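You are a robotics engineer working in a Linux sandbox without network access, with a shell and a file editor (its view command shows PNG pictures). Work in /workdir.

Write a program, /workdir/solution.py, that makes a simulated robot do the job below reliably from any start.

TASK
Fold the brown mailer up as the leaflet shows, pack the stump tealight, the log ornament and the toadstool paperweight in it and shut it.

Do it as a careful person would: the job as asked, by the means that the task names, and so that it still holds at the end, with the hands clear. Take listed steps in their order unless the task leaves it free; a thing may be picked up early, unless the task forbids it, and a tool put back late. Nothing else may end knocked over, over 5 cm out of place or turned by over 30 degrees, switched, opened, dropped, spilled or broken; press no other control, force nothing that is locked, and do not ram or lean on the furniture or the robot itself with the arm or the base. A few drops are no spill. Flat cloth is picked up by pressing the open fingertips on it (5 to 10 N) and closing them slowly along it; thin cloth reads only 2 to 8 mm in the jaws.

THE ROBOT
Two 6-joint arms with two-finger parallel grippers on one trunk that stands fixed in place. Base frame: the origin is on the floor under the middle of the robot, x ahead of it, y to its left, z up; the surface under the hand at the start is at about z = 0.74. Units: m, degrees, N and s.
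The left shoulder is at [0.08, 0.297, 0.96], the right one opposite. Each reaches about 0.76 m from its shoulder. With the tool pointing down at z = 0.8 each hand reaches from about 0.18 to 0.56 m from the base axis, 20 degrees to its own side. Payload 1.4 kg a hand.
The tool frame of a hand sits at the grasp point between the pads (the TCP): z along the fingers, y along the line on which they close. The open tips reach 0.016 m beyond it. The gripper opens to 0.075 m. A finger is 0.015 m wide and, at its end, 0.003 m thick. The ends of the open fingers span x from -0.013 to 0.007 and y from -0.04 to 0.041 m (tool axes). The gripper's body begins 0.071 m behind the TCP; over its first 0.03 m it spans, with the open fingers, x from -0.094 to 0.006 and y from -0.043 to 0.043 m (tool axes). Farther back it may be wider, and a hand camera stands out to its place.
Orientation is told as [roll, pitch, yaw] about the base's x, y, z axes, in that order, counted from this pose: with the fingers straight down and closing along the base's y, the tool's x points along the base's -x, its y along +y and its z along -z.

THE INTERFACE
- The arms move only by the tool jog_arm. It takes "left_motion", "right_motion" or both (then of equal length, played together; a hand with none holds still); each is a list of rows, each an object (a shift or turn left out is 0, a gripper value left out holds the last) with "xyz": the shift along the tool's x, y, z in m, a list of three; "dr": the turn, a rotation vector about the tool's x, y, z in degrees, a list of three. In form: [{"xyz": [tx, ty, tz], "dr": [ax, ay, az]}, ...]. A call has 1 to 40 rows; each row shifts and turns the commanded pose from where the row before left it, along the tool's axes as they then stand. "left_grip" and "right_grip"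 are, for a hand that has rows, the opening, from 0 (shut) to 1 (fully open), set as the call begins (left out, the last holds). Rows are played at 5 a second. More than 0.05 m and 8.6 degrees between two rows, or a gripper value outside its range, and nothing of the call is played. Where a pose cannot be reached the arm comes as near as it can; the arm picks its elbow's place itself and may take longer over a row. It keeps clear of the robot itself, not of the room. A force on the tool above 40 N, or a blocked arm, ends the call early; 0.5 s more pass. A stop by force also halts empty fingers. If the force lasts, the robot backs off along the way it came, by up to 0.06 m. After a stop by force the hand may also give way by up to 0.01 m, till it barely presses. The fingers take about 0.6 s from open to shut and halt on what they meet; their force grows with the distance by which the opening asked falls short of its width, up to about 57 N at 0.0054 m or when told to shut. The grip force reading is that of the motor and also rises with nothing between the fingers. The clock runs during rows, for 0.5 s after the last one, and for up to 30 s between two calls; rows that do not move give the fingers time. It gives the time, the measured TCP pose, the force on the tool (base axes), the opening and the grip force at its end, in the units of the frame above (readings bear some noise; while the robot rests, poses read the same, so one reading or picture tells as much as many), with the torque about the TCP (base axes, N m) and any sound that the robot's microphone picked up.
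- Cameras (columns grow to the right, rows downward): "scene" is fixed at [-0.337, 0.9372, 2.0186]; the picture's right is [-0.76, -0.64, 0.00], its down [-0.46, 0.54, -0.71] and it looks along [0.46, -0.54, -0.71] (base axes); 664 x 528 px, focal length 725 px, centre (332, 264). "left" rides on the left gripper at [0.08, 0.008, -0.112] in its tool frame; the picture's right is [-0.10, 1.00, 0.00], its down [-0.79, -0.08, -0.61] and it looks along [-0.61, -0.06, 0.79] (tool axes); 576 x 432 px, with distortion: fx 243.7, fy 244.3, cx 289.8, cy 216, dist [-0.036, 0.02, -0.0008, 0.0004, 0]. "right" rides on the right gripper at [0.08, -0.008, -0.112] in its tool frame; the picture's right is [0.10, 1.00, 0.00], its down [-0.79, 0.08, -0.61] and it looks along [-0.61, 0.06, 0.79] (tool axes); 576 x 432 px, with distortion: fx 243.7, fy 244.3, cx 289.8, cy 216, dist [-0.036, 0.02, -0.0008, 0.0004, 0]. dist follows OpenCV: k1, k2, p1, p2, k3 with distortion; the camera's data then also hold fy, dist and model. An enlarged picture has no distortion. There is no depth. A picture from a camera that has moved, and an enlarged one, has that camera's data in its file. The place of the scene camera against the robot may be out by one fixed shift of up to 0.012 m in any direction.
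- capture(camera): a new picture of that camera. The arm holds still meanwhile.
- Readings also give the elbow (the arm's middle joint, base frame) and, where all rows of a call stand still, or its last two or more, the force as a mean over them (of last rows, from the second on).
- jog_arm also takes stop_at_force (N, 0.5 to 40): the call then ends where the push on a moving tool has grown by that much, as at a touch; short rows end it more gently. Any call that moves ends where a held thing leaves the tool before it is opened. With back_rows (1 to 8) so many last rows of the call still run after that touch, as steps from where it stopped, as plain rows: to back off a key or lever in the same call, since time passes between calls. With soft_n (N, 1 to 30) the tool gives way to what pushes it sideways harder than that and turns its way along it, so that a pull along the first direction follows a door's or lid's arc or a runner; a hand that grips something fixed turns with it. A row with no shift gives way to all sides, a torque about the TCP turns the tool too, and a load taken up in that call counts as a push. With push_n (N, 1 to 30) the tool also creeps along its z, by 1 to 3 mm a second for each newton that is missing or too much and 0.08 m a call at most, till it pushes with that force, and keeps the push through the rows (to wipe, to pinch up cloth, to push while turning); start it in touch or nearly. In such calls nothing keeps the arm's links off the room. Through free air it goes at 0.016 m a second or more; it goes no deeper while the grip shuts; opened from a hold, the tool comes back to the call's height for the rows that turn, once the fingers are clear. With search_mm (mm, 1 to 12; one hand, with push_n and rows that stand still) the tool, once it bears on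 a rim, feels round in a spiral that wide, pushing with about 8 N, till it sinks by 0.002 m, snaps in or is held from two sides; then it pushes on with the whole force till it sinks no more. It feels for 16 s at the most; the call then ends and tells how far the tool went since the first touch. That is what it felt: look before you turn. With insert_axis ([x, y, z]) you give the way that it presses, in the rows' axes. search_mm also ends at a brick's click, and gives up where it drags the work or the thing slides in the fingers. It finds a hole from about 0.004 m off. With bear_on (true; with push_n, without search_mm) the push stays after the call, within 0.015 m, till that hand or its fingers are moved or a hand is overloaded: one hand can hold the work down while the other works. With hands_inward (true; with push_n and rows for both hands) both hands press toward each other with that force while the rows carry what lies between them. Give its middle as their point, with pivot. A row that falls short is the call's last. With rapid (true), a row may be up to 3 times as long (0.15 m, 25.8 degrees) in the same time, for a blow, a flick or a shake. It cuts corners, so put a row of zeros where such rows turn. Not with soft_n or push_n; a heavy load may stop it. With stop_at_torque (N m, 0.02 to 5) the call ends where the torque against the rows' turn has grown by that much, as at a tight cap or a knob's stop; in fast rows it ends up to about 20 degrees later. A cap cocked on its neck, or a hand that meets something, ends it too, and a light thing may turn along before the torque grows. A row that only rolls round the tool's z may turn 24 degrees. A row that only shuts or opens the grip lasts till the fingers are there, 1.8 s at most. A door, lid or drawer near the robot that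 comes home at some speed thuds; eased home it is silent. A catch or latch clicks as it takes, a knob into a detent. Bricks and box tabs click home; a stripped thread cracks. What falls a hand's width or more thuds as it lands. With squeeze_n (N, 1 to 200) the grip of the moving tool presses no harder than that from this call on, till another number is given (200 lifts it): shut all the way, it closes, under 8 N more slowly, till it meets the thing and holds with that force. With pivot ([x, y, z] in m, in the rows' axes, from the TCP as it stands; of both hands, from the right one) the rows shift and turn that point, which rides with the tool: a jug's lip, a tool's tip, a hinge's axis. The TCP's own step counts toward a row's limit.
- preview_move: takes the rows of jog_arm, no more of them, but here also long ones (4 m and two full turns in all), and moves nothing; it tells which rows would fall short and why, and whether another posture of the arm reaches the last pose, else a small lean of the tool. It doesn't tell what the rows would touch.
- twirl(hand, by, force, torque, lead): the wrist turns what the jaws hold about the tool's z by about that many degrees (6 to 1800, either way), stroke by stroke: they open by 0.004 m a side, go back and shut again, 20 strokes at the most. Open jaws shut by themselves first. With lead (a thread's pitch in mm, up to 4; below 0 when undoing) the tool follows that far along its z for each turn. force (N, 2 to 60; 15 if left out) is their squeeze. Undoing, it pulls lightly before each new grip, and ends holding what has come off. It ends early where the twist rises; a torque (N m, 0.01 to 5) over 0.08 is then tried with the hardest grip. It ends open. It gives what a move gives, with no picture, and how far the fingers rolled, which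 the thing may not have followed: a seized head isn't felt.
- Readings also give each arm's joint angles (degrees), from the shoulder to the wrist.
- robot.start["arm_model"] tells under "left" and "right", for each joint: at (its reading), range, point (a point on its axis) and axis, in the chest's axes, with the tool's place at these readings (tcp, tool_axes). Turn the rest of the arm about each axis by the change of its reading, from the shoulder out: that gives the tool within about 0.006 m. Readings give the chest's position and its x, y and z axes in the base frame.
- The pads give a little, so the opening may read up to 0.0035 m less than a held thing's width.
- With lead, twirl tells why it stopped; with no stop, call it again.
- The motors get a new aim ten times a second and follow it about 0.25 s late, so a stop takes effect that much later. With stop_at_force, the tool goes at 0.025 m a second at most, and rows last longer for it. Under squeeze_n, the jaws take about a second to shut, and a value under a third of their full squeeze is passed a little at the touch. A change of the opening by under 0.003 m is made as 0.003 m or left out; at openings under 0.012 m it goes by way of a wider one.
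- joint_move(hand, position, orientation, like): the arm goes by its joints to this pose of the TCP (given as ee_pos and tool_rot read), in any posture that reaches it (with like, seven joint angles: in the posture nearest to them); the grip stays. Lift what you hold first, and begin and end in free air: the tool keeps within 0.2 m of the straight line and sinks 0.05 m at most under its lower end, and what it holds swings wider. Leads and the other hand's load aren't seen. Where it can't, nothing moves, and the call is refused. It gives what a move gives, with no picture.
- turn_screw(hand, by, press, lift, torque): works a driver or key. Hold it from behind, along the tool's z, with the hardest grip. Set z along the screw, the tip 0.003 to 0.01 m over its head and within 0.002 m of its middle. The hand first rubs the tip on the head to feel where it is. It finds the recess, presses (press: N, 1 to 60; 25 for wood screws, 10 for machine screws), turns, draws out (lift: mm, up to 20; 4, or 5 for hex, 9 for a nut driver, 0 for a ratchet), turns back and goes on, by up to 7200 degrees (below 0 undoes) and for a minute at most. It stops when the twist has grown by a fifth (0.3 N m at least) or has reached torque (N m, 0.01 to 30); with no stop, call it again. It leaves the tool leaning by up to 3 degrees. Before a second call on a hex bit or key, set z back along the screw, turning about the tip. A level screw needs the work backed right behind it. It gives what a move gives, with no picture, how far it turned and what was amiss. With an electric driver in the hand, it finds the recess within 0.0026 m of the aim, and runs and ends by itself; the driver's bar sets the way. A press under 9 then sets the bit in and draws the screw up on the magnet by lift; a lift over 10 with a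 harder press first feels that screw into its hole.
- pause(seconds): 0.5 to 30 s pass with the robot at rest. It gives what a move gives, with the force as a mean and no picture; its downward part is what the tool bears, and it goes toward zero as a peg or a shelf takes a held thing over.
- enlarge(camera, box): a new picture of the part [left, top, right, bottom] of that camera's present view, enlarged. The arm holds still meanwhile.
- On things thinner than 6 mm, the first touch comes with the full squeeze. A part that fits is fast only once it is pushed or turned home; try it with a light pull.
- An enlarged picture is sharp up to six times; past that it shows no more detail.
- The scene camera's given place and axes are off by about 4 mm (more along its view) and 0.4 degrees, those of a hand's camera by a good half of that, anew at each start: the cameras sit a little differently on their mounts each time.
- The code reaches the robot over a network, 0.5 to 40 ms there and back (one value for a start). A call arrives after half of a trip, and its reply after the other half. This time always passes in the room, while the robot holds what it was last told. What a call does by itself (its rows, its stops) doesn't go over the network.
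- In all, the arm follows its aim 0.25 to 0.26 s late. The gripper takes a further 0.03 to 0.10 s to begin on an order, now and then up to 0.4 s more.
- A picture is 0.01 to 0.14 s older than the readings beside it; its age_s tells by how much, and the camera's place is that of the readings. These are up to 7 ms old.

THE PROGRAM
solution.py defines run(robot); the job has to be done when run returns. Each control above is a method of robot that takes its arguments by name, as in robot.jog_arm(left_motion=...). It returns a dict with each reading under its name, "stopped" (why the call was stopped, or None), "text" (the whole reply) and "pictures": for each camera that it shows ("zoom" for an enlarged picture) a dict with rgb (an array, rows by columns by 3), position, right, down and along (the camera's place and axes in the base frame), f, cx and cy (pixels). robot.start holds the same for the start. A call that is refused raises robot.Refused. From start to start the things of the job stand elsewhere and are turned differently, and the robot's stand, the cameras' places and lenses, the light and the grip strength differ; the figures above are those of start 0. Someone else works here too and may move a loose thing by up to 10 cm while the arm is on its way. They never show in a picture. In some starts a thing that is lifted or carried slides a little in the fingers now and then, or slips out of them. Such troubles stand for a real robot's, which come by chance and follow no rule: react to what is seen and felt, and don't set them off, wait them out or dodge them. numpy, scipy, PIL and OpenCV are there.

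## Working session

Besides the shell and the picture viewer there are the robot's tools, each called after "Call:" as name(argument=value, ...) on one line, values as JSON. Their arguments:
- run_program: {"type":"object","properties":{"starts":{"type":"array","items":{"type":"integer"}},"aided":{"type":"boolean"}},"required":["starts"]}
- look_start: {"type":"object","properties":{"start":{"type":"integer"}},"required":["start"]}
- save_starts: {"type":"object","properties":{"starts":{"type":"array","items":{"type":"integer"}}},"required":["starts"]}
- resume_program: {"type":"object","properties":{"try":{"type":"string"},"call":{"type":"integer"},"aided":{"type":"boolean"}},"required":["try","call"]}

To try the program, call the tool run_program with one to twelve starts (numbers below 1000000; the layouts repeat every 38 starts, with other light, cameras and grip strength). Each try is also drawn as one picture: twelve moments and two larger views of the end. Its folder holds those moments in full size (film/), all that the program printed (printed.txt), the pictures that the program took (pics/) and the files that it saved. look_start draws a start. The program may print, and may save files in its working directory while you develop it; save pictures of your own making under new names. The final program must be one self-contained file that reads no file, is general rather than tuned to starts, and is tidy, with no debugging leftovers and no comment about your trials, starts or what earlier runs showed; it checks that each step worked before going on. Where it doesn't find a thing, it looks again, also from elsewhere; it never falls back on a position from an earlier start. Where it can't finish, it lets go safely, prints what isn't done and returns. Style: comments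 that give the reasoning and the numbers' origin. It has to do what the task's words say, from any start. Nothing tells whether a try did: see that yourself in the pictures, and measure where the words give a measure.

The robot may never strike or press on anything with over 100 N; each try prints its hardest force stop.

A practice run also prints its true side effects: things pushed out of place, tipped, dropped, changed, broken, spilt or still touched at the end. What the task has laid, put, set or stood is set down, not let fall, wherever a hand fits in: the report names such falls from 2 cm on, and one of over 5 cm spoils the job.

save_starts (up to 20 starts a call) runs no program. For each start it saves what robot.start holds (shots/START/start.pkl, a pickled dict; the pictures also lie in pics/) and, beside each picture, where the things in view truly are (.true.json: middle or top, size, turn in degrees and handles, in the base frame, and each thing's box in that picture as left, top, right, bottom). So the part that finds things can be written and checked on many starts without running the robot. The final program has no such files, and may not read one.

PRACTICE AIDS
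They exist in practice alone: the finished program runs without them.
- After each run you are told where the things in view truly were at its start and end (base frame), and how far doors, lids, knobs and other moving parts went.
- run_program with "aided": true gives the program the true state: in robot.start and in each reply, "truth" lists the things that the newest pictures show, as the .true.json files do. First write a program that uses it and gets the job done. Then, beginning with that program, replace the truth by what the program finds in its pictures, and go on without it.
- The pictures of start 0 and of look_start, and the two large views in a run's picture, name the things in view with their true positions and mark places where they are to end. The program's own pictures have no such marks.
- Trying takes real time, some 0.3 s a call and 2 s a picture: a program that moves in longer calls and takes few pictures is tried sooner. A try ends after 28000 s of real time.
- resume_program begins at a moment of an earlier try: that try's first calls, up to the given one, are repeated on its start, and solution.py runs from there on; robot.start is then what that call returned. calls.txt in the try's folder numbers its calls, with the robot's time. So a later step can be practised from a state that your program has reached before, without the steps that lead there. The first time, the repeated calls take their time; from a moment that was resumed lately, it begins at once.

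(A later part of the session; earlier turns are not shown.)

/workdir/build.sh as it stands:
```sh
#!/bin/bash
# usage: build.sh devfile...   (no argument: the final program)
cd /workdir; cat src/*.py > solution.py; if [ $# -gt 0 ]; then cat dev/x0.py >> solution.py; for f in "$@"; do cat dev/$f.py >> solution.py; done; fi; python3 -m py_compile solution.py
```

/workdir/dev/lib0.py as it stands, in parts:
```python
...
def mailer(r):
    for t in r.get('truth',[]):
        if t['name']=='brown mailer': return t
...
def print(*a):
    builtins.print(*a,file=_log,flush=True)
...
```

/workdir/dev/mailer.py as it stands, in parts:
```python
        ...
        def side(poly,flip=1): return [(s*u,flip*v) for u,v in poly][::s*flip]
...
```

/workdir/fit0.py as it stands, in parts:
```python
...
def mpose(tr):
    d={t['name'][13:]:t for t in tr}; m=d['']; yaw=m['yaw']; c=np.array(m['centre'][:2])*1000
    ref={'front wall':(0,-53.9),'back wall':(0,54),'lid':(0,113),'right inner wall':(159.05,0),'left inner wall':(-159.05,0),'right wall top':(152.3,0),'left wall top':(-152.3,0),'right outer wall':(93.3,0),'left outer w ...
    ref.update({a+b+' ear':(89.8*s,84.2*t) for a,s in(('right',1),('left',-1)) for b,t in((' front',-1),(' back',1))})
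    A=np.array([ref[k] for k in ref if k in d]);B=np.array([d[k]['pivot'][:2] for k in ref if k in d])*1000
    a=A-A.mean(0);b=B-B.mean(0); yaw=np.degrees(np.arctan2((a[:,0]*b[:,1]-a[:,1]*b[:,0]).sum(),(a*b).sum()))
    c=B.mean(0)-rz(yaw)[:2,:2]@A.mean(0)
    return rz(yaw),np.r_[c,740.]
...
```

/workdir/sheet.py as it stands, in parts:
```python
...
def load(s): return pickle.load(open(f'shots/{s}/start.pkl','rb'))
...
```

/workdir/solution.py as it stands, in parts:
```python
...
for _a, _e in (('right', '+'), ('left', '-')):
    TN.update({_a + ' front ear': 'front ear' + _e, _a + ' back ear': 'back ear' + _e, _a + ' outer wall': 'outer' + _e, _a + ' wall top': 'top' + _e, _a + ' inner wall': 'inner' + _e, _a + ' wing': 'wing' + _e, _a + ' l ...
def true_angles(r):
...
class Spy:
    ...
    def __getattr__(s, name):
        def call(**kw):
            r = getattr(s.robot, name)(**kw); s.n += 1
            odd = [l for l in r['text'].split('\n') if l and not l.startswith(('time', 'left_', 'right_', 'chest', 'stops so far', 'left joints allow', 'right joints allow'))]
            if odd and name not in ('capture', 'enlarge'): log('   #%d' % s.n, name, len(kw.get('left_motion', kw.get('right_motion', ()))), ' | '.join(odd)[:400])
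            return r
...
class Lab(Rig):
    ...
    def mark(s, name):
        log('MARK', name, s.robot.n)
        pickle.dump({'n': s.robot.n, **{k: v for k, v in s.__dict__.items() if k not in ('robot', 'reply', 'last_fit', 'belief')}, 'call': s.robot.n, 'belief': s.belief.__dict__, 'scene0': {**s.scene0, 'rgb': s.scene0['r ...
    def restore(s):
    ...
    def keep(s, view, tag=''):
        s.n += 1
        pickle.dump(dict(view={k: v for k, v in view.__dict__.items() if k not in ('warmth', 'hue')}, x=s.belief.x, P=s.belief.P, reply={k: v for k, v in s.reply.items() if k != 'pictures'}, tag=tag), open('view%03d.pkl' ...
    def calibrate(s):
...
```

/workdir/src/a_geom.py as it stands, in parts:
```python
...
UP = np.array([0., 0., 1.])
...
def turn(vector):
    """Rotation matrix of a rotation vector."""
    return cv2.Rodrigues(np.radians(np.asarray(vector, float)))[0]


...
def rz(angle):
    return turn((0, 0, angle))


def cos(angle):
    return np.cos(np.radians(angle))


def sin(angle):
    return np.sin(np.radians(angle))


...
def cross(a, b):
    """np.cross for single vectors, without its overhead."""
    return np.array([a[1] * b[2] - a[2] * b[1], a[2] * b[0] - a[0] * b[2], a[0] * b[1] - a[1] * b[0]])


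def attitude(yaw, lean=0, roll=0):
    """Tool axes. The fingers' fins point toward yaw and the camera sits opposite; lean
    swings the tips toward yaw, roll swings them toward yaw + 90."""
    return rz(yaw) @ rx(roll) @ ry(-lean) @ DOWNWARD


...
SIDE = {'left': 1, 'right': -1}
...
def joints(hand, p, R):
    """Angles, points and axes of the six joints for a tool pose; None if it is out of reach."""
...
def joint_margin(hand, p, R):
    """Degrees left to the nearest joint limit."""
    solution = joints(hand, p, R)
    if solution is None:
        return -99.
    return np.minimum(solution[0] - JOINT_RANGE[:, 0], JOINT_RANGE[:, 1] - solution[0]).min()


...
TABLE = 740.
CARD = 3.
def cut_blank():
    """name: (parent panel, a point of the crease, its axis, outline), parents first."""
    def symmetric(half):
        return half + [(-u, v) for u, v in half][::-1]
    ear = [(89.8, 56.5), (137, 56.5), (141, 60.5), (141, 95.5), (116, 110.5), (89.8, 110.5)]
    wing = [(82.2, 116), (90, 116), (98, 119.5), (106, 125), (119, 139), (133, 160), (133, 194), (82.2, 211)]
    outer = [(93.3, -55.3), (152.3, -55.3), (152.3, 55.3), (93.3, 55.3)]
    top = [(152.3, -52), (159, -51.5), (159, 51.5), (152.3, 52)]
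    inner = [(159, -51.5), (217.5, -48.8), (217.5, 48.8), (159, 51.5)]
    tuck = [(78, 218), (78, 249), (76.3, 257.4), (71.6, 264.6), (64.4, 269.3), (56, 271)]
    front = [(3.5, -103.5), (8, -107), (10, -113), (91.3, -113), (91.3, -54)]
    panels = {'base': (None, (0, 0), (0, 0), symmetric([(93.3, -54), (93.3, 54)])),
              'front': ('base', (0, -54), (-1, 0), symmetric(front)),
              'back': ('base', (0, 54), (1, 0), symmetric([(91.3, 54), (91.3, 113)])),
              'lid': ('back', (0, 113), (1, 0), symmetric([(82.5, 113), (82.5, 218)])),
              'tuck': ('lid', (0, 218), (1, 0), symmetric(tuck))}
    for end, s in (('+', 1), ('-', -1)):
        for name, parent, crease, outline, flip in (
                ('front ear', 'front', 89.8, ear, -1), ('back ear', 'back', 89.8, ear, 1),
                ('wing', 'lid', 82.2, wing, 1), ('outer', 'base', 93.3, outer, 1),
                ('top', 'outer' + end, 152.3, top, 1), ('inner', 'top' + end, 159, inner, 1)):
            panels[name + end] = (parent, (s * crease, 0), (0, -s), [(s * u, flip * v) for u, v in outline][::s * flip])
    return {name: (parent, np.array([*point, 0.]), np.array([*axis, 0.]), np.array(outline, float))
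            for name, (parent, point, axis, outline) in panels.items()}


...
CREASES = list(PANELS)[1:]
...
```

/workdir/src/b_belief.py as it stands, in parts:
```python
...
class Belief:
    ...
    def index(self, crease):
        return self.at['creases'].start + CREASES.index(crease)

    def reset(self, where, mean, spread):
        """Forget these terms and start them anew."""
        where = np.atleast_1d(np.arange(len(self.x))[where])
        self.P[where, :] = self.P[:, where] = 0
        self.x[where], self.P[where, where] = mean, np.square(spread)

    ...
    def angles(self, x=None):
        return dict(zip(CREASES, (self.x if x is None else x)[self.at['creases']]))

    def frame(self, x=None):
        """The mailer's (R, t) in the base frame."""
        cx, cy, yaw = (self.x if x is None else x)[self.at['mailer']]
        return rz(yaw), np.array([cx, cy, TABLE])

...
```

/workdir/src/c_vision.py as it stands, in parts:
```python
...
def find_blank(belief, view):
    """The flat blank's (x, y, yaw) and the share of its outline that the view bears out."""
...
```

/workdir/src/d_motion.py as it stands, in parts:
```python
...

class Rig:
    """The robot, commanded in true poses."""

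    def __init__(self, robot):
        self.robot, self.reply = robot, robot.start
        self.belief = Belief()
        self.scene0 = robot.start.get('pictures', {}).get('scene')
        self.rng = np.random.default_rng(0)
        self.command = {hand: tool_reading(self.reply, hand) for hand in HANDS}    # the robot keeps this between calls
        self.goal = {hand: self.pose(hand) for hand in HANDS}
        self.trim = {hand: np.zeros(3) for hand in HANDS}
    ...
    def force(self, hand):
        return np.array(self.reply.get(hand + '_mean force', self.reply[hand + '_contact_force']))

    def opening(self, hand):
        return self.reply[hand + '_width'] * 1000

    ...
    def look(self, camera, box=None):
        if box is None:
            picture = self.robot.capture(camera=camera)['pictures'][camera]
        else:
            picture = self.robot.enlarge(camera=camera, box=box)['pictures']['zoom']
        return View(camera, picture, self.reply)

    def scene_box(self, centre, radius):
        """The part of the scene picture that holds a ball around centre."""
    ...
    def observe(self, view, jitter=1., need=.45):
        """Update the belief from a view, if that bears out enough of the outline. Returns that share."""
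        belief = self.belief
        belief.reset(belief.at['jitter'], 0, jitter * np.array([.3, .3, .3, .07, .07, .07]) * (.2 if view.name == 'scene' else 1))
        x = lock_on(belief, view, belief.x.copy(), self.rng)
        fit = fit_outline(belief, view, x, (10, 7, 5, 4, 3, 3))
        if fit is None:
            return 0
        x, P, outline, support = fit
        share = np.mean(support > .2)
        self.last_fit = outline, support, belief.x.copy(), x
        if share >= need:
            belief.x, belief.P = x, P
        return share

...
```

View /workdir/v/a.png

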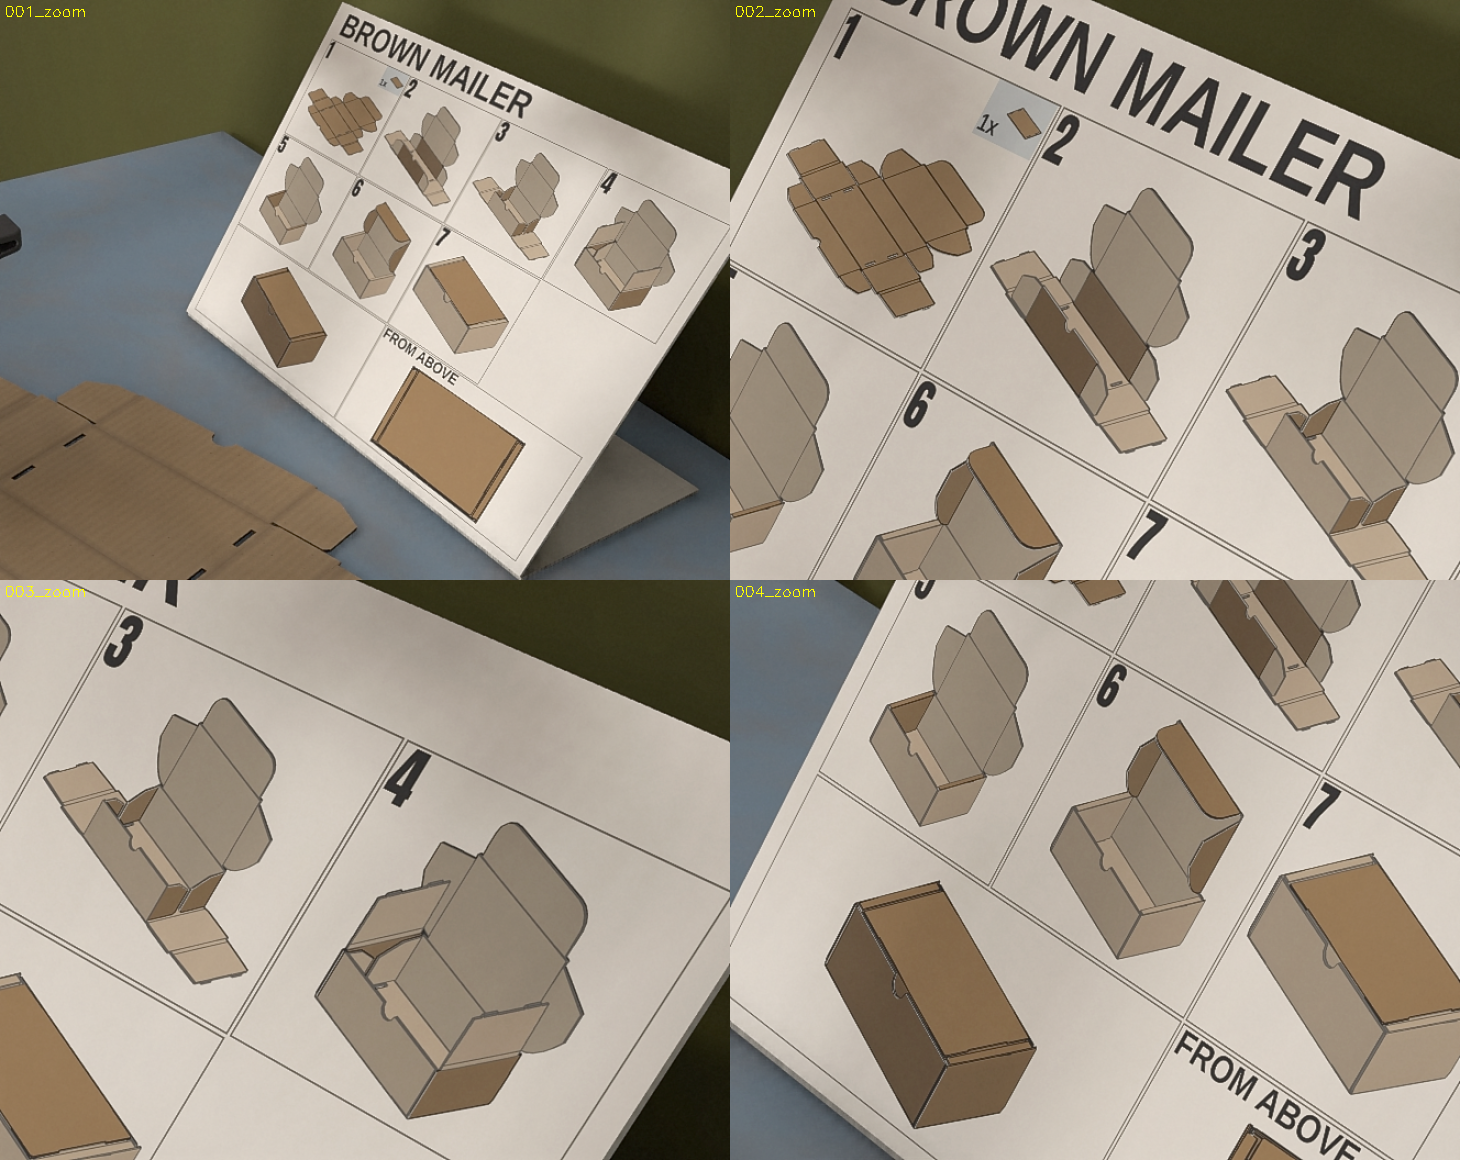

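View /workdir/runs/018_start22/film.png

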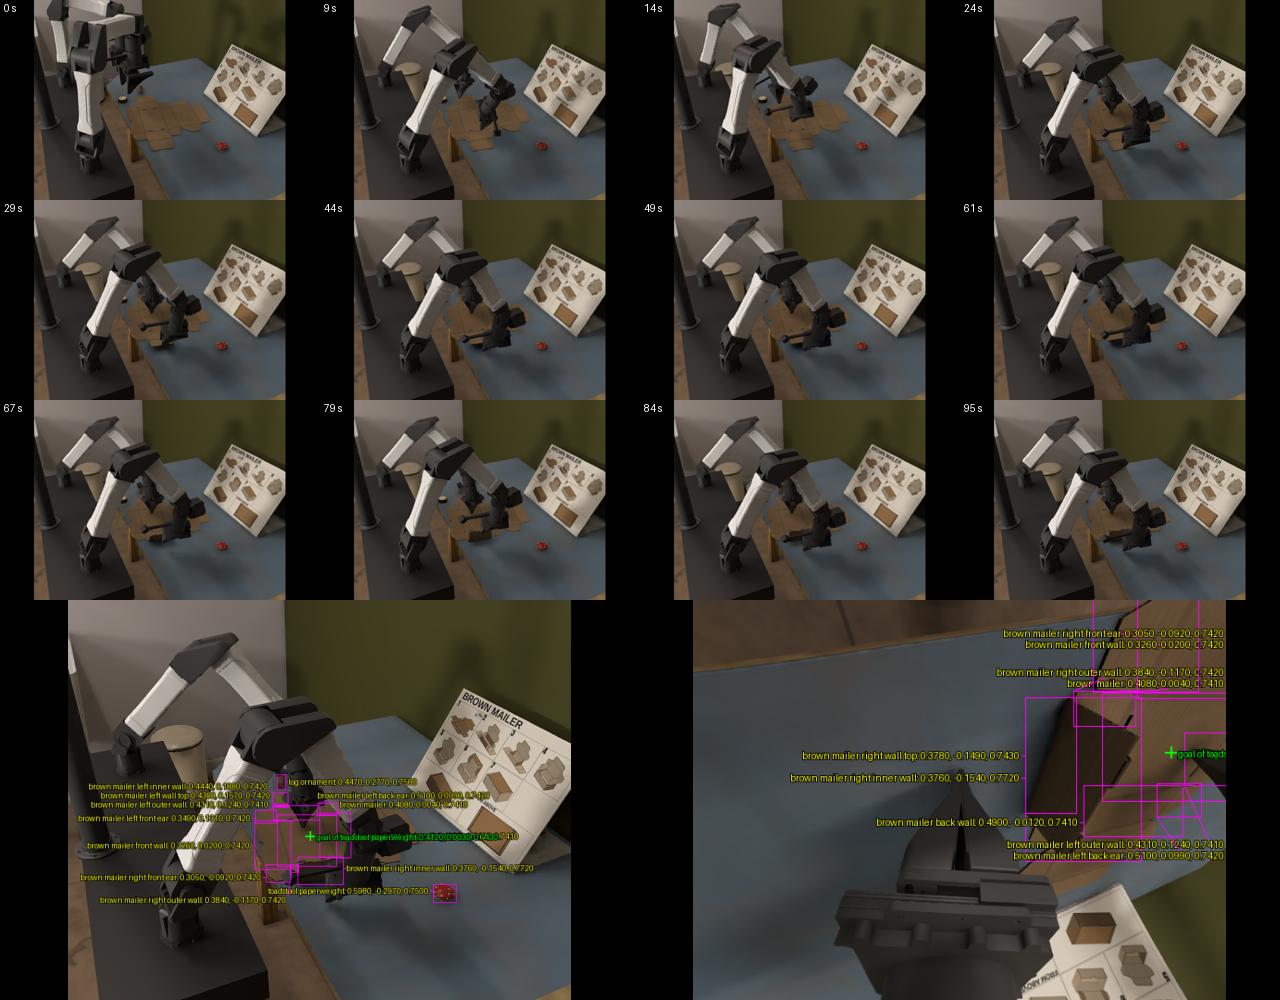

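```bash
cd /workdir && cat t_stiff.py | head -40; cat t_table.py; cat rect.py; python3 - <<'E'
import json,glob
for k in range(38):
    T={}
    for f in glob.glob(f'shots/{k}/pics/*.true.json'):
        for t in json.load(open(f))['things']: T[t['name']]=t
    m=T['brown mailer']
    print(k,[round(c*1000) for c in m['centre'][:2]],round(m['yaw']),*[(n[:3],[round(c*1000) for c in T[n]['centre'][:2]]) for n in ('stump tealight','log ornament','toadstool paperweight') if n in T],[n for n in T if not n.startswith(('brown','stump','log','toad'))])
E
```

```text
from col import *
exec(open('src/b_belief.py').read())
import sys
def recs(fn):
    with open(fn,'rb') as f:
        while True:
            try: yield pickle.load(f)
            except EOFError: return
E=[];Tq=[]
for tag,cmd,r in recs(sys.argv[1]):
    for h in HANDS:
        p,R=tool_reading(r,h); q,pt,ax=joints(h,p,R); qc=joints(h,*cmd[h])[0]
        F=np.array(r[h+'_contact_force']); M=np.array(r[h+'_moment'])
        Tq.append([(np.cross(p-pt[j],F)/1000+M)@ax[j] for j in range(6)]); E.append(q-qc)
E=np.array(E);Tq=np.array(Tq)
np.set_printoptions(precision=3)
for j in range(6):
    c=np.linalg.lstsq(np.c_[Tq[:,j],np.ones(len(E))],E[:,j],rcond=None)[0]; print(j,'deg/Nm',c,'kp',57.3/c[0],'res',np.std(E[:,j]-c[0]*Tq[:,j]),'range',np.std(E[:,j]))
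np.set_printoptions(precision=1)
for k in range(0,40,2): print(E[k],(Tq[k]*10).round())
import pickle
for f in('a_geom','b_belief','c_vision'): exec(open(f'src/{f}.py').read())
ims=[]
for s in range(38):
    S=pickle.load(open(f'/workdir/shots/{s}/start.pkl','rb')); b=Belief(); v=View('scene',S['pictures']['scene'],S)
    g=np.stack(np.meshgrid(np.arange(950,50,-5.),np.arange(650,-600,-5.),indexing='ij'),-1)
    im,seen=table_map(b,v,v.rgb,g); im=(255*(im/255)**.6).astype(np.uint8); 
    for x in (200,400,600,800): im[(950-x)//5,::5]=(255,255,0)
    cv2.putText(im,str(s),(5,20),0,.6,(255,0,0),2); ims.append(im)
ims+=[ims[0]*0]*4
cv2.imwrite('/workdir/v/a.png',np.vstack([np.hstack(ims[k:k+7]) for k in range(0,42,7)])[:,:,::-1])
import json,numpy as np,cv2,pickle
def proj(cam,P):
    d=P-np.array(cam['position']); x=d@np.array(cam['right']); y=d@np.array(cam['down']); z=d@np.array(cam['along'])
    x=x/z;y=y/z
    if 'dist' in cam:
        k1,k2,p1,p2,k3=cam['dist']; r2=x*x+y*y; g=1+k1*r2+k2*r2*r2+k3*r2**3
        x,y=x*g+2*p1*x*y+p2*(r2+2*x*x), y*g+p1*(r2+2*y*y)+2*p2*x*y
    return np.stack([cam['f']*x+cam['cx'],cam.get('fy',cam['f'])*y+cam['cy']],-1)
def truth(s):
    d={}
    for c in ['scene','left','right']:
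        for t in json.load(open(f'/workdir/shots/{s}/pics/000_{c}.true.json'))['things']:
            d[t['name']]=t
    return d
if __name__=='__main__':
    ims=[]
    for s in range(38):
        cam=pickle.load(open(f'shots/{s}/start.pkl','rb'))['pictures']['scene']
        xs=np.arange(0.9,0.0,-0.004); ys=np.arange(0.65,-0.55,-0.004)
        Y,X=np.meshgrid(ys,xs); P=np.stack([X,Y,np.full_like(X,0.741)],-1)
        uv=proj(cam,P).astype(np.float32)
        im=cv2.remap(cam['rgb'],uv[...,0],uv[...,1],cv2.INTER_LINEAR)
        im=np.clip(im*1.4,0,255).astype(np.uint8)
        for x in (0.2,0.4,0.6,0.8): im[int((0.9-x)/0.004),::4]=255
        for y in (-.3,0,.3): im[::4,int((0.65-y)/0.004)]=255
        cv2.putText(im,str(s),(5,20),0,.7,(255,255,0),2)
        ims.append(im)
    while len(ims)<42: ims.append(ims[0]*0)
    cv2.imwrite('v/a.png',np.vstack([np.hstack(ims[k:k+6]) for k in range(0,42,6)])[:,:,::-1])
    cam=json.load(open('runs/003_start2/pics/006_zoom.json')); im=cv2.imread('runs/003_start2/pics/006_zoom.png')
    a=np.radians(108);R=np.array([[np.cos(a),-np.sin(a),0],[np.sin(a),np.cos(a),0],[0,0,1]])
    U,V=np.meshgrid(np.arange(-.24,.24,.0004),np.arange(.3,-.14,-.0004))
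    P=np.stack([U,V,U*0+.002],-1)@R.T+[.54,-.048,.741]
    uv=proj(cam,P).astype(np.float32)
    cv2.imwrite('v/b.png',np.clip(cv2.remap(im,uv[...,0],uv[...,1],cv2.INTER_CUBIC)*2.0,0,255))
0 [444, 121] -66 ('stu', [555, 380]) ('log', [369, 401]) ('toa', [460, -317]) []
1 [456, 78] -111 ('stu', [373, 433]) ('log', [462, 455]) ('toa', [452, -186]) []
2 [540, -48] 108 ('stu', [370, 99]) ('log', [362, 329]) ('toa', [458, -311]) []
3 [379, -120] -118 ('stu', [267, 58]) ('log', [314, 325]) ('toa', [330, -460]) []
4 [323, 85] -30 ('stu', [328, 381]) ('log', [242, 309]) ('toa', [321, -295]) []
5 [431, 27] -107 ('stu', [391, 279]) ('log', [630, 201]) ('toa', [419, -331]) []
6 [319, -148] -53 ('stu', [359, 133]) ('log', [292, 240]) ('toa', [267, -382]) []
7 [275, 159] -118 ('stu', [494, 328]) ('log', [381, 455]) ('toa', [313, -93]) []
8 [365, 35] -84 ('stu', [314, 386]) ('log', [247, 288]) ('toa', [338, -290]) []
9 [374, 22] -131 ('stu', [456, 319]) ('log', [303, 261]) ('toa', [421, -309]) []
10 [339, 117] -109 ('stu', [455, 406]) ('log', [630, 299]) ('toa', [478, -321]) []
11 [406, 141] -96 ('stu', [398, 418]) ('log', [296, 422]) ('toa', [433, -268]) []
12 [416, -58] 55 ('stu', [376, 252]) ('log', [497, 338]) ('toa', [510, -246]) ['resin scale']
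13 [343, 92] -70 ('stu', [360, 417]) ('log', [468, 428]) ('toa', [555, -131]) []
14 [548, 44] 70 ('stu', [544, 369]) ('log', [372, 307]) ('toa', [481, -236]) []
15 [475, 193] -102 ('stu', [489, 470]) ('log', [513, 558]) ('toa', [595, -112]) []
16 [343, -22] -115 ('stu', [640, 332]) ('log', [489, 305]) ('toa', [455, -301]) []
17 [407, 131] 176 ('stu', [396, 418]) ('log', [639, 258]) ('toa', [380, -246]) []
18 [336, 93] -68 ('stu', [264, 384]) ('log', [285, 511]) ('toa', [238, -148]) []
19 [323, -65] -18 ('stu', [444, 260]) ('log', [253, 433]) ('toa', [469, -253]) []
20 [405, 87] -84 ('stu', [617, 336]) ('log', [492, 313]) ('toa', [406, -281]) []
21 [415, 24] -123 ('stu', [536, 416]) ('log', [568, 273]) ('toa', [391, -319]) []
22 [407, 4] -101 ('stu', [324, 222]) ('log', [447, 277]) ('toa', [598, -297]) []
23 [426, 35] 128 ('stu', [337, 428]) ('log', [417, 252]) ('toa', [310, -329]) ['resin scale']
24 [289, 87] -91 ('stu', [280, 397]) ('log', [458, 357]) ('toa', [502, -192]) []
25 [375, 24] -74 ('stu', [395, 351]) ('log', [594, 300]) ('toa', [539, -203]) ['resin scale']
26 [385, 50] -97 ('stu', [339, 505]) ('log', [329, 342]) ('toa', [460, -200]) ['resin scale']
27 [350, 102] -80 ('stu', [568, 289]) ('log', [376, 467]) ('toa', [473, -163]) []
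28 [481, 62] -60 ('stu', [449, 503]) ('log', [366, 322]) ('toa', [414, -226]) []
29 [401, -56] -80 ('stu', [538, 193]) ('log', [516, 333]) ('toa', [597, -314]) []
30 [455, 11] -68 ('stu', [458, 375]) ('log', [628, 319]) ('toa', [419, -224]) []
31 [568, -49] 106 ('stu', [609, 499]) ('log', [501, 439]) ('toa', [503, -292]) []
32 [447, 39] 24 ('stu', [404, 362]) ('log', [491, 398]) ('toa', [363, -155]) []
33 [298, -93] -82 ('stu', [362, 397]) ('log', [243, 233]) ('toa', [488, -280]) []
34 [386, -25] 74 ('stu', [261, 418]) ('log', [481, 246]) ('toa', [308, -333]) []
35 [392, 73] -35 ('stu', [305, 376]) ('log', [356, 514]) ('toa', [296, -272]) []
36 [349, -84] -101 ('stu', [309, 179]) ('log', [490, 219]) ('toa', [407, -386]) []
37 [472, 135] -149 ('stu', [623, 387]) ('log', [358, 314]) ('toa', [476, -168]) []
```

```bash
cd /workdir && python3 - <<'E'
import re
s=open('src/d_motion.py').read()
s=s.replace('''class Rig:
    """The robot, commanded in true poses."""
''','''# Degrees by which each joint gives way to 1 N m, servo and structure together.
GIVE = np.array([.7, .75, .7, 4.3, 4.5, 5.5])
# Points of the hand in the tool frame. The tips touch a surface about 2 mm before their nominal 16.
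TIP = np.array([0., 0., 18.])


def pressing(hand, pose, point, force):
    """The command under which the soft arm stands at pose while this point of the tool exerts force."""
    p, R = pose
    solution = joints(hand, p, R)
    if solution is None:
        return pose
    contact = p + R @ point
    for give, pivot, axis in list(zip(GIVE, *solution[1:]))[::-1]:
        Q = turn(axis * give * (axis @ cross(contact - pivot, force)) / 1000)
        p, R = pivot + Q @ (p - pivot), Q @ R
    return p, R


class Rig:
    """The robot, commanded in true poses."""
''')
s+='''
    def bench(self):
        """The mailer's frame, turned by quarters to lie nearest to the base frame."""
        M, origin = self.belief.frame()
        return M @ rz(-90 * round(self.belief.x[self.belief.at['mailer']][2] / 90)), origin

    def at(self, hand, ahead, out, z, yaw=0, lean=0, roll=0, tip=TIP, force=None):
        """A pose at the mailer, told alike for both hands: ahead is away from the robot and out toward
        the hand's own side. yaw turns the fins inward, roll swings the tips inward. tip is the point of
        the tool that goes to the place, its y outward; force (ahead, out, up) is what it exerts there."""
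        W, origin = self.bench()
        mirror = np.array([1, SIDE[hand], 1])
        R = W @ attitude(-SIDE[hand] * yaw, lean, -SIDE[hand] * roll)
        pose = origin + W @ (mirror * (ahead, out, z)) - R @ (mirror * tip), R
        return pose if force is None else pressing(hand, pose, mirror * tip, W @ (mirror * force))

    def spot(self, hand, tip=TIP):
        """Where a point of the tool is, as (ahead, out, z)."""
        (W, origin), (p, R) = self.bench(), self.pose(hand)
        mirror = np.array([1, SIDE[hand], 1])
        return mirror * (W.T @ (p + R @ (mirror * tip) - origin))
'''
open('src/d_motion.py','w').write(s)
E
cat > dev/x0.py <<'E'


# ---- development helpers
import builtins, pickle, time
np.set_printoptions(precision=1, suppress=True, linewidth=200)
_log = open('log.txt', 'w')
def log(*a): builtins.print(*a, file=_log, flush=True)
TN = {'front wall': 'front', 'back wall': 'back', 'lid': 'lid', 'tuck flap': 'tuck'}
for _a, _e in (('right', '+'), ('left', '-')):
    TN.update({_a + ' front ear': 'front ear' + _e, _a + ' back ear': 'back ear' + _e, _a + ' outer wall': 'outer' + _e, _a + ' wall top': 'top' + _e, _a + ' inner wall': 'inner' + _e, _a + ' wing': 'wing' + _e, _a + ' lid wing': 'wing' + _e})
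def true_angles(r):
    return {TN.get(t['name'][13:], t['name']): t['now'] for t in r.get('truth', []) if 'now' in t}
def true_mailer(r):
    for t in r.get('truth', []):
        if t['name'] == 'brown mailer': return np.array([t['centre'][0] * 1000, t['centre'][1] * 1000, t['yaw'], t['tilt']])
def short(d, lim=1.5): return ' '.join('%s%d' % (k.replace('front ear', 'fe').replace('back ear', 'be') + ':', round(v)) for k, v in d.items() if abs(v) > lim)
def ints(a): return '-' if a is None else '(' + ','.join('%d' % round(k) for k in a) + ')'
CAL = ((-40, 160, 130, 45, 0, 0), (30, 160, 70, 95, 0, -20), (-20, 140, 60, 80, 25, 15), (-50, 140, 70, 30, 25, -25), (-40, 90, 70, -15, 10, 25), (10, 130, 60, 5, -5, -5))
STATE = None
class Spy:
    def __init__(s, robot): s.robot = robot; s.n = 0; s.start = robot.start; s.Refused = robot.Refused
    def __getattr__(s, name):
        def call(**kw):
            r = getattr(s.robot, name)(**kw); s.n += 1; s.last = r
            odd = [l for l in r['text'].split('\n') if l and not l.startswith(('time', 'left_', 'right_', 'chest', 'stops so far', 'left joints allow', 'right joints allow'))]
            if odd and name not in ('capture', 'enlarge'): log('   #%d' % s.n, name, len(kw.get('left_motion', kw.get('right_motion', ()))), ' | '.join(odd)[:300])
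            return r
        return call
class Lab(Job):
    n = 0; tag = ''
    def __init__(s, robot):
        super().__init__(Spy(robot))
        if STATE: s.restore()
    def mark(s, name):
        log('MARK', name, s.robot.n)
        pickle.dump({**{k: v for k, v in s.__dict__.items() if k not in ('robot', 'reply', 'last_fit', 'belief')}, 'call': s.robot.n, 'belief': s.belief.__dict__, 'scene0': {**s.scene0, 'rgb': s.scene0['rgb'] * 0}}, open('mark_%s.pkl' % name, 'wb'))
    def restore(s):
        import zlib, base64
        d = pickle.loads(zlib.decompress(base64.b64decode(STATE))); s.belief.__dict__.update(d.pop('belief')); s.robot.n = d.pop('call'); s.__dict__.update(d)
    def move(s, paths, *a, **kw):
        for h, w in paths.items():
            m = min(joint_margin(h, *p) for p in w)
            if m < 2: log('   MARGIN', h, round(m), [None if joints(h, *p) is None else ints(joints(h, *p)[0]) for p in w if joint_margin(h, *p) == m][:1])
        ok = super().move(paths, *a, **kw)
        import sys
        s.say(sys._getframe(1).f_code.co_name + ':%d' % s.robot.n, paths)
        return ok
    def say(s, tag, hands=()):
        r = s.reply; o = ['%.0fs' % r['time'], tag]; W, og = s.bench()
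        for h in hands:
            m = np.array([1, SIDE[h], 1]); p, R = s.goal[h]
            o += [h[0].upper(), ints(m * (W.T @ (p + R @ TIP - og))) + '>' + ints(s.spot(h)), 'F' + ints(-m * (W.T @ s.force(h))), 'w%.0f' % s.opening(h)]
        log(*o, '|', short(true_angles(r)), ints(true_mailer(r)))
    def shot(s, u=0, v=0, z=20, radius=130):
        return s.look('scene', s.scene_box(s.place((u, v, z)), radius))
    def observe(s, view, *a, **kw):
        s.keep(view); x0 = s.belief.x.copy(); sh = super().observe(view, *a, **kw); b = s.belief; tr = true_angles(s.robot.last)
        log('   see', s.robot.n, view.name, '%.2f' % sh, 'moved', (b.x - x0)[b.at['mailer']], 'err', short({k: v - tr[k] for k, v in b.angles().items() if k in tr}, 2.5))
        return sh
    def keep(s, view, tag=''):
        pickle.dump(dict(view={k: v for k, v in view.__dict__.items() if k not in ('warmth', 'hue')}, x=s.belief.x, P=s.belief.P, reply={k: v for k, v in s.robot.last.items() if k != 'pictures'}, tag=tag), open('view%03d.pkl' % s.robot.n, 'wb'))
    def cheat(s, spread=2):
        for k, v in true_angles(s.reply).items():
            if k in CREASES: s.belief.reset(s.belief.index(k), v, spread if abs(v) > 1 else .3)
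    def calibrate(s):
        b = s.belief
        s.move({h: [(np.array([300, 400 * SIDE[h], 950.]), attitude(-20 * SIDE[h]))] for h in HANDS}, grip={'left': 0, 'right': 0})
        view = s.look('scene'); p, sc = find_blank(b, view)
        b.reset(b.at['mailer'], p, [12, 12, 2]); log('blank', np.array(p), sc, s.observe(view), s.observe(s.shot(0, 70, 0, 230)), true_mailer(s.reply))
        c = s.place((0, 50, 0)); c[:2] = c[:2].clip([390, -40], [420, 50])
        for dx, dy, z, yaw, lean, roll in CAL:
            s.move({h: [(c + [dx, dy * SIDE[h], z], attitude(-yaw * SIDE[h], lean, -roll * SIDE[h]))] for h in HANDS})
            for h in HANDS: s.observe(s.look(h))
        log('mailer', b.x[b.at['mailer']], true_mailer(s.reply))
E
cat > src/e_job.py <<'E'


# --------------------------------------------------------------------- the job

OTHER = {'left': 'right', 'right': 'left'}


def lifted(pose, height):
    return pose[0] + height * UP, pose[1]


class Job(Rig):
    edge = 200.

    def stand_by(self, *hands, height=170, out=230):
        """Up, then aside, with the camera on the mailer."""
        self.move({hand: [lifted(self.goal[hand], max(0, TABLE + 110 - self.goal[hand][0][2])),
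                          self.at(hand, -30, out, height, 60, 0, 0)] for hand in hands})

    # ---------------------------------------------------------- moving the blank

    def route(self, start, target):
        """Places (x, y, yaw) from start to target, 20 mm or 6 degrees apart."""
        count = int(max(np.linalg.norm(target[:2] - start[:2]) / 20, abs(target[2] - start[2]) / 6)) + 1
        return np.linspace(start, target, count + 1)

    def best_hold(self, route, holds):
        """Of the holds (hand, point, axes in the mailer's frame), the one that can follow the route
        farthest, and its poses."""
        best = (-1, None, None)
        for hand, point, R in holds:
            poses, margin = [], 40
            for x, y, yaw in route:
                pose = rz(yaw) @ point + (x, y, TABLE), rz(yaw) @ R
                room = min(joint_margin(hand, *pose), (pose[0][0] - self.edge - 40) / 2)
                if room < 8:
                    break
                poses.append(pose)
                margin = min(margin, room)
            score = len(poses) + margin / 50 - np.linalg.norm(point[:2] - (0, 40)) / 400
            if score > best[0]:
                best = score, hand, poses
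        return best[1:]

    def slide_blank(self, target):
        """Two fingertips pressed on the card grip it better than the table does, so it follows them."""
        belief = self.belief
        holds = [(hand, np.array([u, v, CARD]) - attitude(yaw, lean) @ TIP, attitude(yaw, lean))
                 for hand in HANDS for u, v in ((0, 40), (0, -50), (0, 150), (100, 0), (-100, 0))
                 for yaw in range(0, 360, 30) for lean in (5, 25)]
        for _ in range(5):
            place = belief.x[belief.at['mailer']]
            if np.linalg.norm(target[:2] - place[:2]) < 15 and abs(target[2] - place[2]) < 5:
                return
            route = self.route(place, target)
            hand, poses = self.best_hold(route, holds)
            pressed = [pressing(hand, pose, TIP, -9 * UP) for pose in poses]
            self.move({hand: [lifted(poses[0], 70), lifted(poses[0], 12)]}, grip={hand: 75})
            self.move({hand: pressed[:1]}, step=6)
            self.move({hand: pressed})
            self.move({hand: [lifted(poses[-1], 10), lifted(poses[-1], 110)]})
            belief.reset(belief.at['mailer'], route[len(poses) - 1], [12, 12, 5])
            self.stand_by(*HANDS)
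            self.observe(self.look('scene', self.scene_box(self.place((0, 70, 0)), 230)))
            for hand in HANDS:
                self.observe(self.look(hand))

    # ------------------------------------------------------------------ folding

    def anchor(self, hand, out, opening=60, lean=30, ahead=0, load=15, push=0):
        """Press two open fingertips on the card, the hand leaning away from the other one."""
        self.move({hand: [self.at(hand, ahead, out, 90, 90, lean), self.at(hand, ahead, out, 14, 90, lean)]}, grip={hand: opening})
        self.move({hand: [self.at(hand, ahead, out, CARD, 90, lean, force=(0, 0, -4))]}, step=6, swing=2)
        self.move({hand: [self.at(hand, ahead, out, CARD, 90, lean, force=(0, -push, -load))]}, step=8, swing=3)

    def unanchor(self, hand, out, lean=30, ahead=0):
        self.move({hand: [self.at(hand, ahead, out, 12, 90, lean), self.at(hand, ahead, out + 25, 90, 90, lean)]})

    def pad(self, hand, out, z, roll, force=None, ahead=0):
        """The pose that puts the inner corner of the outer fingertip, open by 25 mm, at (out, z)."""
        return self.at(hand, ahead, out, z, 0, 0, roll, np.array([0, 12.5, 17.5]), force and (0, *force))

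    def pick_edge(self, hand, edge, length):
        """Raise a flap that lies flat. The rubber pad is pushed against its cut edge and takes it up by friction."""
        self.move({hand: [self.pad(hand, edge + 20, 60, 20), self.pad(hand, edge + 7, 12, 20)]}, grip={hand: 25})
        self.move({hand: [self.pad(hand, edge + 7, 1, 20, (0, -2))]}, step=5)
        self.move({hand: [self.pad(hand, edge, 1, 20, (-push, -down)) for push, down in ((3, 3), (6, 3), (6, 2), (6, 1), (6, 0))]}, step=8)
        self.move({hand: [self.pad(hand, edge - length * (1 - cos(a)), 1 + length * sin(a), 20 + .5 * a, (-push, 0))
                          for a, push in ((2, 6), (4, 6), (7, 6), (11, 5), (16, 5), (22, 4), (28, 4), (35, 4))]}, step=10)

    def on_panel(self, hand, crease, angle, radius, roll, force=0):
        """The pad's corner on the outer face of a panel that stands at angle on the crease."""
        return self.pad(hand, crease + radius * cos(angle) + 1.5 * sin(angle), 1.5 + radius * sin(angle) - 1.5 * cos(angle),
                        roll, (-force * sin(angle), force * cos(angle)))
E
cat > dev/x3.py <<'E'
def run(robot):
    s = Lab(robot); s.calibrate(); b = s.belief; s.mark('cal')
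    y0 = true_mailer(robot.start)[1]
    s.stand_by(*HANDS)
    s.slide_blank(np.array([390, 40, -180.])); s.mark('p1')
    if y0 < 10:       # front wall, anchor on the back wall
        s.anchor('right', 70); h = 'left'
        s.pick_edge(h, 113, 59); s.shot(0, -60, 20, 110)
        for a in (45, 55, 70, 90): s.move({h: [s.on_panel(h, 54, a, 47, 42, 3)]}, step=8)
        s.robot.pause(seconds=20)
        s.move({h: [s.on_panel(h, 54, a, 47, 42) for a in (75, 60, 45, 30)]}, step=12)
        for top in (120, 150, 165, 178):
            s.move({h: [s.on_panel(h, 54, a, 47, 30, 4) for a in np.arange(top, 50, -15)[::-1]]}, step=12, rest=2)
            s.shot(0, -60, 20, 110)
            s.move({h: [s.on_panel(h, 54, a, 47, 42) for a in np.arange(top, top / 2 - 25, -15)]}, step=12)
        s.move({h: [s.on_panel(h, 54, 60, 80, 42)]}); s.shot(0, -60, 20, 110)
    else:
        s.anchor('left', 25); h = 'right'
        s.pick_edge(h, 271, 53); s.shot(0, 200, 20, 110)
        for o, z in ((252, 36), (243, 48), (236, 62)): s.move({h: [s.pad(h, o, z, 45, (-2, 1))]}, step=8)
        s.shot(0, 200, 40, 110)
        for a in (30, 45, 60, 75, 90, 100, 108): s.move({h: [s.pad(h, 54 + 192 * cos(a), 192 * sin(a), 45)]}, step=20)
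        s.shot(0, 0, 100, 200); s.look('scene')
        s.move({h: [s.pad(h, 54 + 192 * cos(a), 192 * sin(a), 45) for a in (90, 75, 60, 45)]}); s.shot(0, 100, 100, 200)
        s.mark('half')
E
./build.sh x3
```

```text
(no output)
```

Call:
run_program(starts=[22,26], aided=true)

```text
start 22: the program ran to its end; ended at 101 s after 58 calls; force stops 0; side effects: mailer is still touched; mailer back is still touched; picture: runs/019_start22/film.png
truly, at the start (base frame, m): brown mailer middle [0.407, 0.004, 0.741], turned -101.0 degrees; stump tealight middle [0.324, 0.222, 0.75], turned 47.0 degrees; brown mailer inside top [0.411, 0.003, 0.743], turned -101.0 degrees; log ornament middle [0.447, 0.277, 0.75], turned -112.0 degrees; toadstool paperweight middle [0.598, -0.297, 0.75], turned -25.0 degrees; brown mailer left front ear middle [0.348, 0.131, 0.741], turned to -0.0 degrees (shut 90.0, open 0.0); brown mailer right front ear middle [0.304, -0.092, 0.741], turned to -0.0 degrees (shut 90.0, open 0.0); brown mailer front wall middle [0.325, 0.02, 0.741], turned to 0.0 degrees (shut 90.0, open 0.0); brown mailer left outer wall middle [0.43, 0.125, 0.741], turned to -0.0 degrees (shut 90.0, open 0.0); brown mailer left wall top middle [0.437, 0.157, 0.741], turned to 0.0 degrees (shut 90.0, open 0.0); brown mailer left inner wall middle [0.443, 0.189, 0.741], turned to 0.0 degrees (shut 90.0, open 0.0); brown mailer right outer wall middle [0.383, -0.117, 0.741], turned to -0.0 degrees (shut 90.0, open 0.0); brown mailer right wall top middle [0.377, -0.149, 0.741], turned to 0.0 degrees (shut 90.0, open 0.0); brown mailer right inner wall middle [0.371, -0.181, 0.741], turned to 0.0 degrees (shut 90.0, open 0.0); brown mailer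 left back ear middle [0.509, 0.1, 0.741], turned to 0.0 degrees (shut 90.0, open 0.0); brown mailer right back ear middle [0.466, -0.123, 0.741], turned to 0.0 degrees (shut 90.0, open 0.0)
truly, at the end (base frame, m): brown mailer middle [0.359, 0.026, 0.742], turned -106.0 degrees; stump tealight middle [0.324, 0.222, 0.75], turned 47.0 degrees; brown mailer inside top [0.363, 0.025, 0.743], turned -106.0 degrees; log ornament middle [0.447, 0.277, 0.75], turned -112.0 degrees; toadstool paperweight middle [0.598, -0.297, 0.75], turned -25.0 degrees; brown mailer right back ear middle [0.406, -0.106, 0.742], turned to 0.1 degrees (shut 90.0, open 0.0); brown mailer right outer wall middle [0.324, -0.092, 0.742], turned to 0.1 degrees (shut 90.0, open 0.0); brown mailer back wall middle [0.439, 0.002, 0.741], turned to 0.0 degrees (shut 90.0, open 0.0); brown mailer left outer wall middle [0.393, 0.144, 0.742], turned to 0.0 degrees (shut 90.0, open 0.0); brown mailer left wall top middle [0.403, 0.176, 0.742], turned to 0.2 degrees (shut 90.0, open 0.0); brown mailer right wall top middle [0.315, -0.124, 0.742], turned to -0.0 degrees (shut 90.0, open 0.0); brown mailer left front ear middle [0.312, 0.158, 0.742], turned to -0.0 degrees (shut 90.0, open 0.0); brown mailer left inner wall middle [0.412, 0.207, 0.742], turned to -0.0 degrees (shut 90.0, open 0.0); brown mailer left back ear middle [0.47, 0.112, 0.742], turned to 0.0 degrees (shut 90.0, open 0.0); brown mailer right front ear middle [0.248, -0.06, 0.742], turned to 0.0 degrees (shut 90.0, open 0.0); brown mailer right inner wall middle [0.306, -0.155, 0.742], turned to -0.0 degrees (shut 90.0, open 0.0)
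truly, parts that move: brown mailer left front ear turns from 90 (shut) to 0 (open) degrees: -0 at the start, -0 to -0 on the way, -0 at the end; brown mailer right front ear turns from 90 (shut) to 0 (open) degrees: -0 at the start, -0 to -0 on the way, 0 at the end; brown mailer front wall turns from 90 (shut) to 0 (open) degrees: 0 at the start, 0 to 0.1 on the way, 0.1 at the end; brown mailer left outer wall turns from 90 (shut) to 0 (open) degrees: -0 at the start, -0 to 0.2 on the way, 0 at the end; brown mailer left wall top turns from 90 (shut) to 0 (open) degrees: 0 at the start, 0 to 0.2 on the way, 0.2 at the end; brown mailer left inner wall turns from 90 (shut) to 0 (open) degrees: 0 at the start, 0 to 0 on the way, -0 at the end; brown mailer right outer wall turns from 90 (shut) to 0 (open) degrees: -0 at the start, -0 to 0.1 on the way, 0.1 at the end; brown mailer right wall top turns from 90 (shut) to 0 (open) degrees: 0 at the start, 0 to 0 on the way, -0 at the end

start 26: the program ran to its end; ended at 57 s after 53 calls; force stops 0; side effects: mailer is still touched; picture: runs/019_start26/film.png
truly, at the start (base frame, m): brown mailer middle [0.385, 0.05, 0.741], turned -97.0 degrees; stump tealight middle [0.339, 0.505, 0.75], turned -36.0 degrees; brown mailer inside top [0.389, 0.05, 0.743], turned -97.0 degrees; log ornament middle [0.329, 0.342, 0.75], turned -90.0 degrees; toadstool paperweight middle [0.46, -0.2, 0.75], turned 174.0 degrees; resin scale middle [0.43, -0.67, 0.887], turned -90.0 degrees; brown mailer left front ear middle [0.317, 0.172, 0.741], turned to -0.0 degrees (shut 90.0, open 0.0); brown mailer left inner wall middle [0.407, 0.237, 0.741], turned to 0.0 degrees (shut 90.0, open 0.0);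 brown mailer left wall top middle [0.403, 0.205, 0.741], turned to 0.0 degrees (shut 90.0, open 0.0); brown mailer left outer wall middle [0.399, 0.172, 0.741], turned to -0.0 degrees (shut 90.0, open 0.0); brown mailer front wall middle [0.302, 0.06, 0.741], turned to 0.0 degrees (shut 90.0, open 0.0); brown mailer left back ear middle [0.48, 0.153, 0.741], turned to 0.0 degrees (shut 90.0, open 0.0); brown mailer right inner wall middle [0.363, -0.137, 0.741], turned to 0.0 degrees (shut 90.0, open 0.0); brown mailer right wall top middle [0.367, -0.105, 0.741], turned to 0.0 degrees (shut 90.0, open 0.0); brown mailer back wall middle [0.468, 0.04, 0.741], turned to -0.0 degrees (shut 90.0, open 0.0); brown mailer left lid wing middle [0.562, 0.134, 0.741], turned to 0.0 degrees (shut 90.0, open 0.0)
truly, at the end (base frame, m): brown mailer middle [0.382, 0.051, 0.741], turned -97.0 degrees; stump tealight middle [0.339, 0.505, 0.75], turned -36.0 degrees; brown mailer inside top [0.386, 0.051, 0.743], turned -97.0 degrees; log ornament middle [0.329, 0.342, 0.75], turned -90.0 degrees; toadstool paperweight middle [0.46, -0.2, 0.75], turned 174.0 degrees; brown mailer front wall middle [0.3, 0.062, 0.742], turned to 0.1 degrees (shut 90.0, open 0.0); brown mailer back wall middle [0.465, 0.041, 0.741], turned to 0.0 degrees (shut 90.0, open 0.0); brown mailer left outer wall middle [0.398, 0.173, 0.742], turned to 0.1 degrees (shut 90.0, open 0.0); brown mailer left front ear middle [0.315, 0.174, 0.742], turned to 0.0 degrees (shut 90.0, open 0.0); brown mailer left back ear middle [0.478, 0.153, 0.742], turned to 0.0 degrees (shut 90.0, open 0.0); brown mailer left wall top middle [0.402, 0.206, 0.742], turned to -0.0 degrees (shut 90.0, open 0.0); brown mailer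 right outer wall middle [0.367, -0.071, 0.741], turned to 0.0 degrees (shut 90.0, open 0.0); brown mailer right inner wall middle [0.358, -0.135, 0.742], turned to -0.0 degrees (shut 90.0, open 0.0); brown mailer right front ear middle [0.286, -0.051, 0.742], turned to 0.0 degrees (shut 90.0, open 0.0); brown mailer right back ear middle [0.449, -0.072, 0.742], turned to 0.0 degrees (shut 90.0, open 0.0); brown mailer right wall top middle [0.363, -0.103, 0.742], turned to -0.0 degrees (shut 90.0, open 0.0)
truly, parts that move: brown mailer left front ear turns from 90 (shut) to 0 (open) degrees: -0 at the start, -0 to -0 on the way, 0 at the end; brown mailer left inner wall turns from 90 (shut) to 0 (open) degrees: 0 at the start, 0 to 0 on the way, -0 at the end; brown mailer left wall top turns from 90 (shut) to 0 (open) degrees: 0 at the start, 0 to 0 on the way, -0 at the end; brown mailer left outer wall turns from 90 (shut) to 0 (open) degrees: -0 at the start, -0 to 0.2 on the way, 0.1 at the end; brown mailer front wall turns from 90 (shut) to 0 (open) degrees: 0 at the start, 0 to 0.1 on the way, 0.1 at the end; brown mailer left back ear turns from 90 (shut) to 0 (open) degrees: 0 at the start, 0 to 0 on the way, 0 at the end; brown mailer right inner wall turns from 90 (shut) to 0 (open) degrees: 0 at the start, 0 to 0 on the way, -0 at the end; brown mailer right wall top turns from 90 (shut) to 0 (open) degrees: 0 at the start, 0 to 0 on the way, -0 at the end
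```

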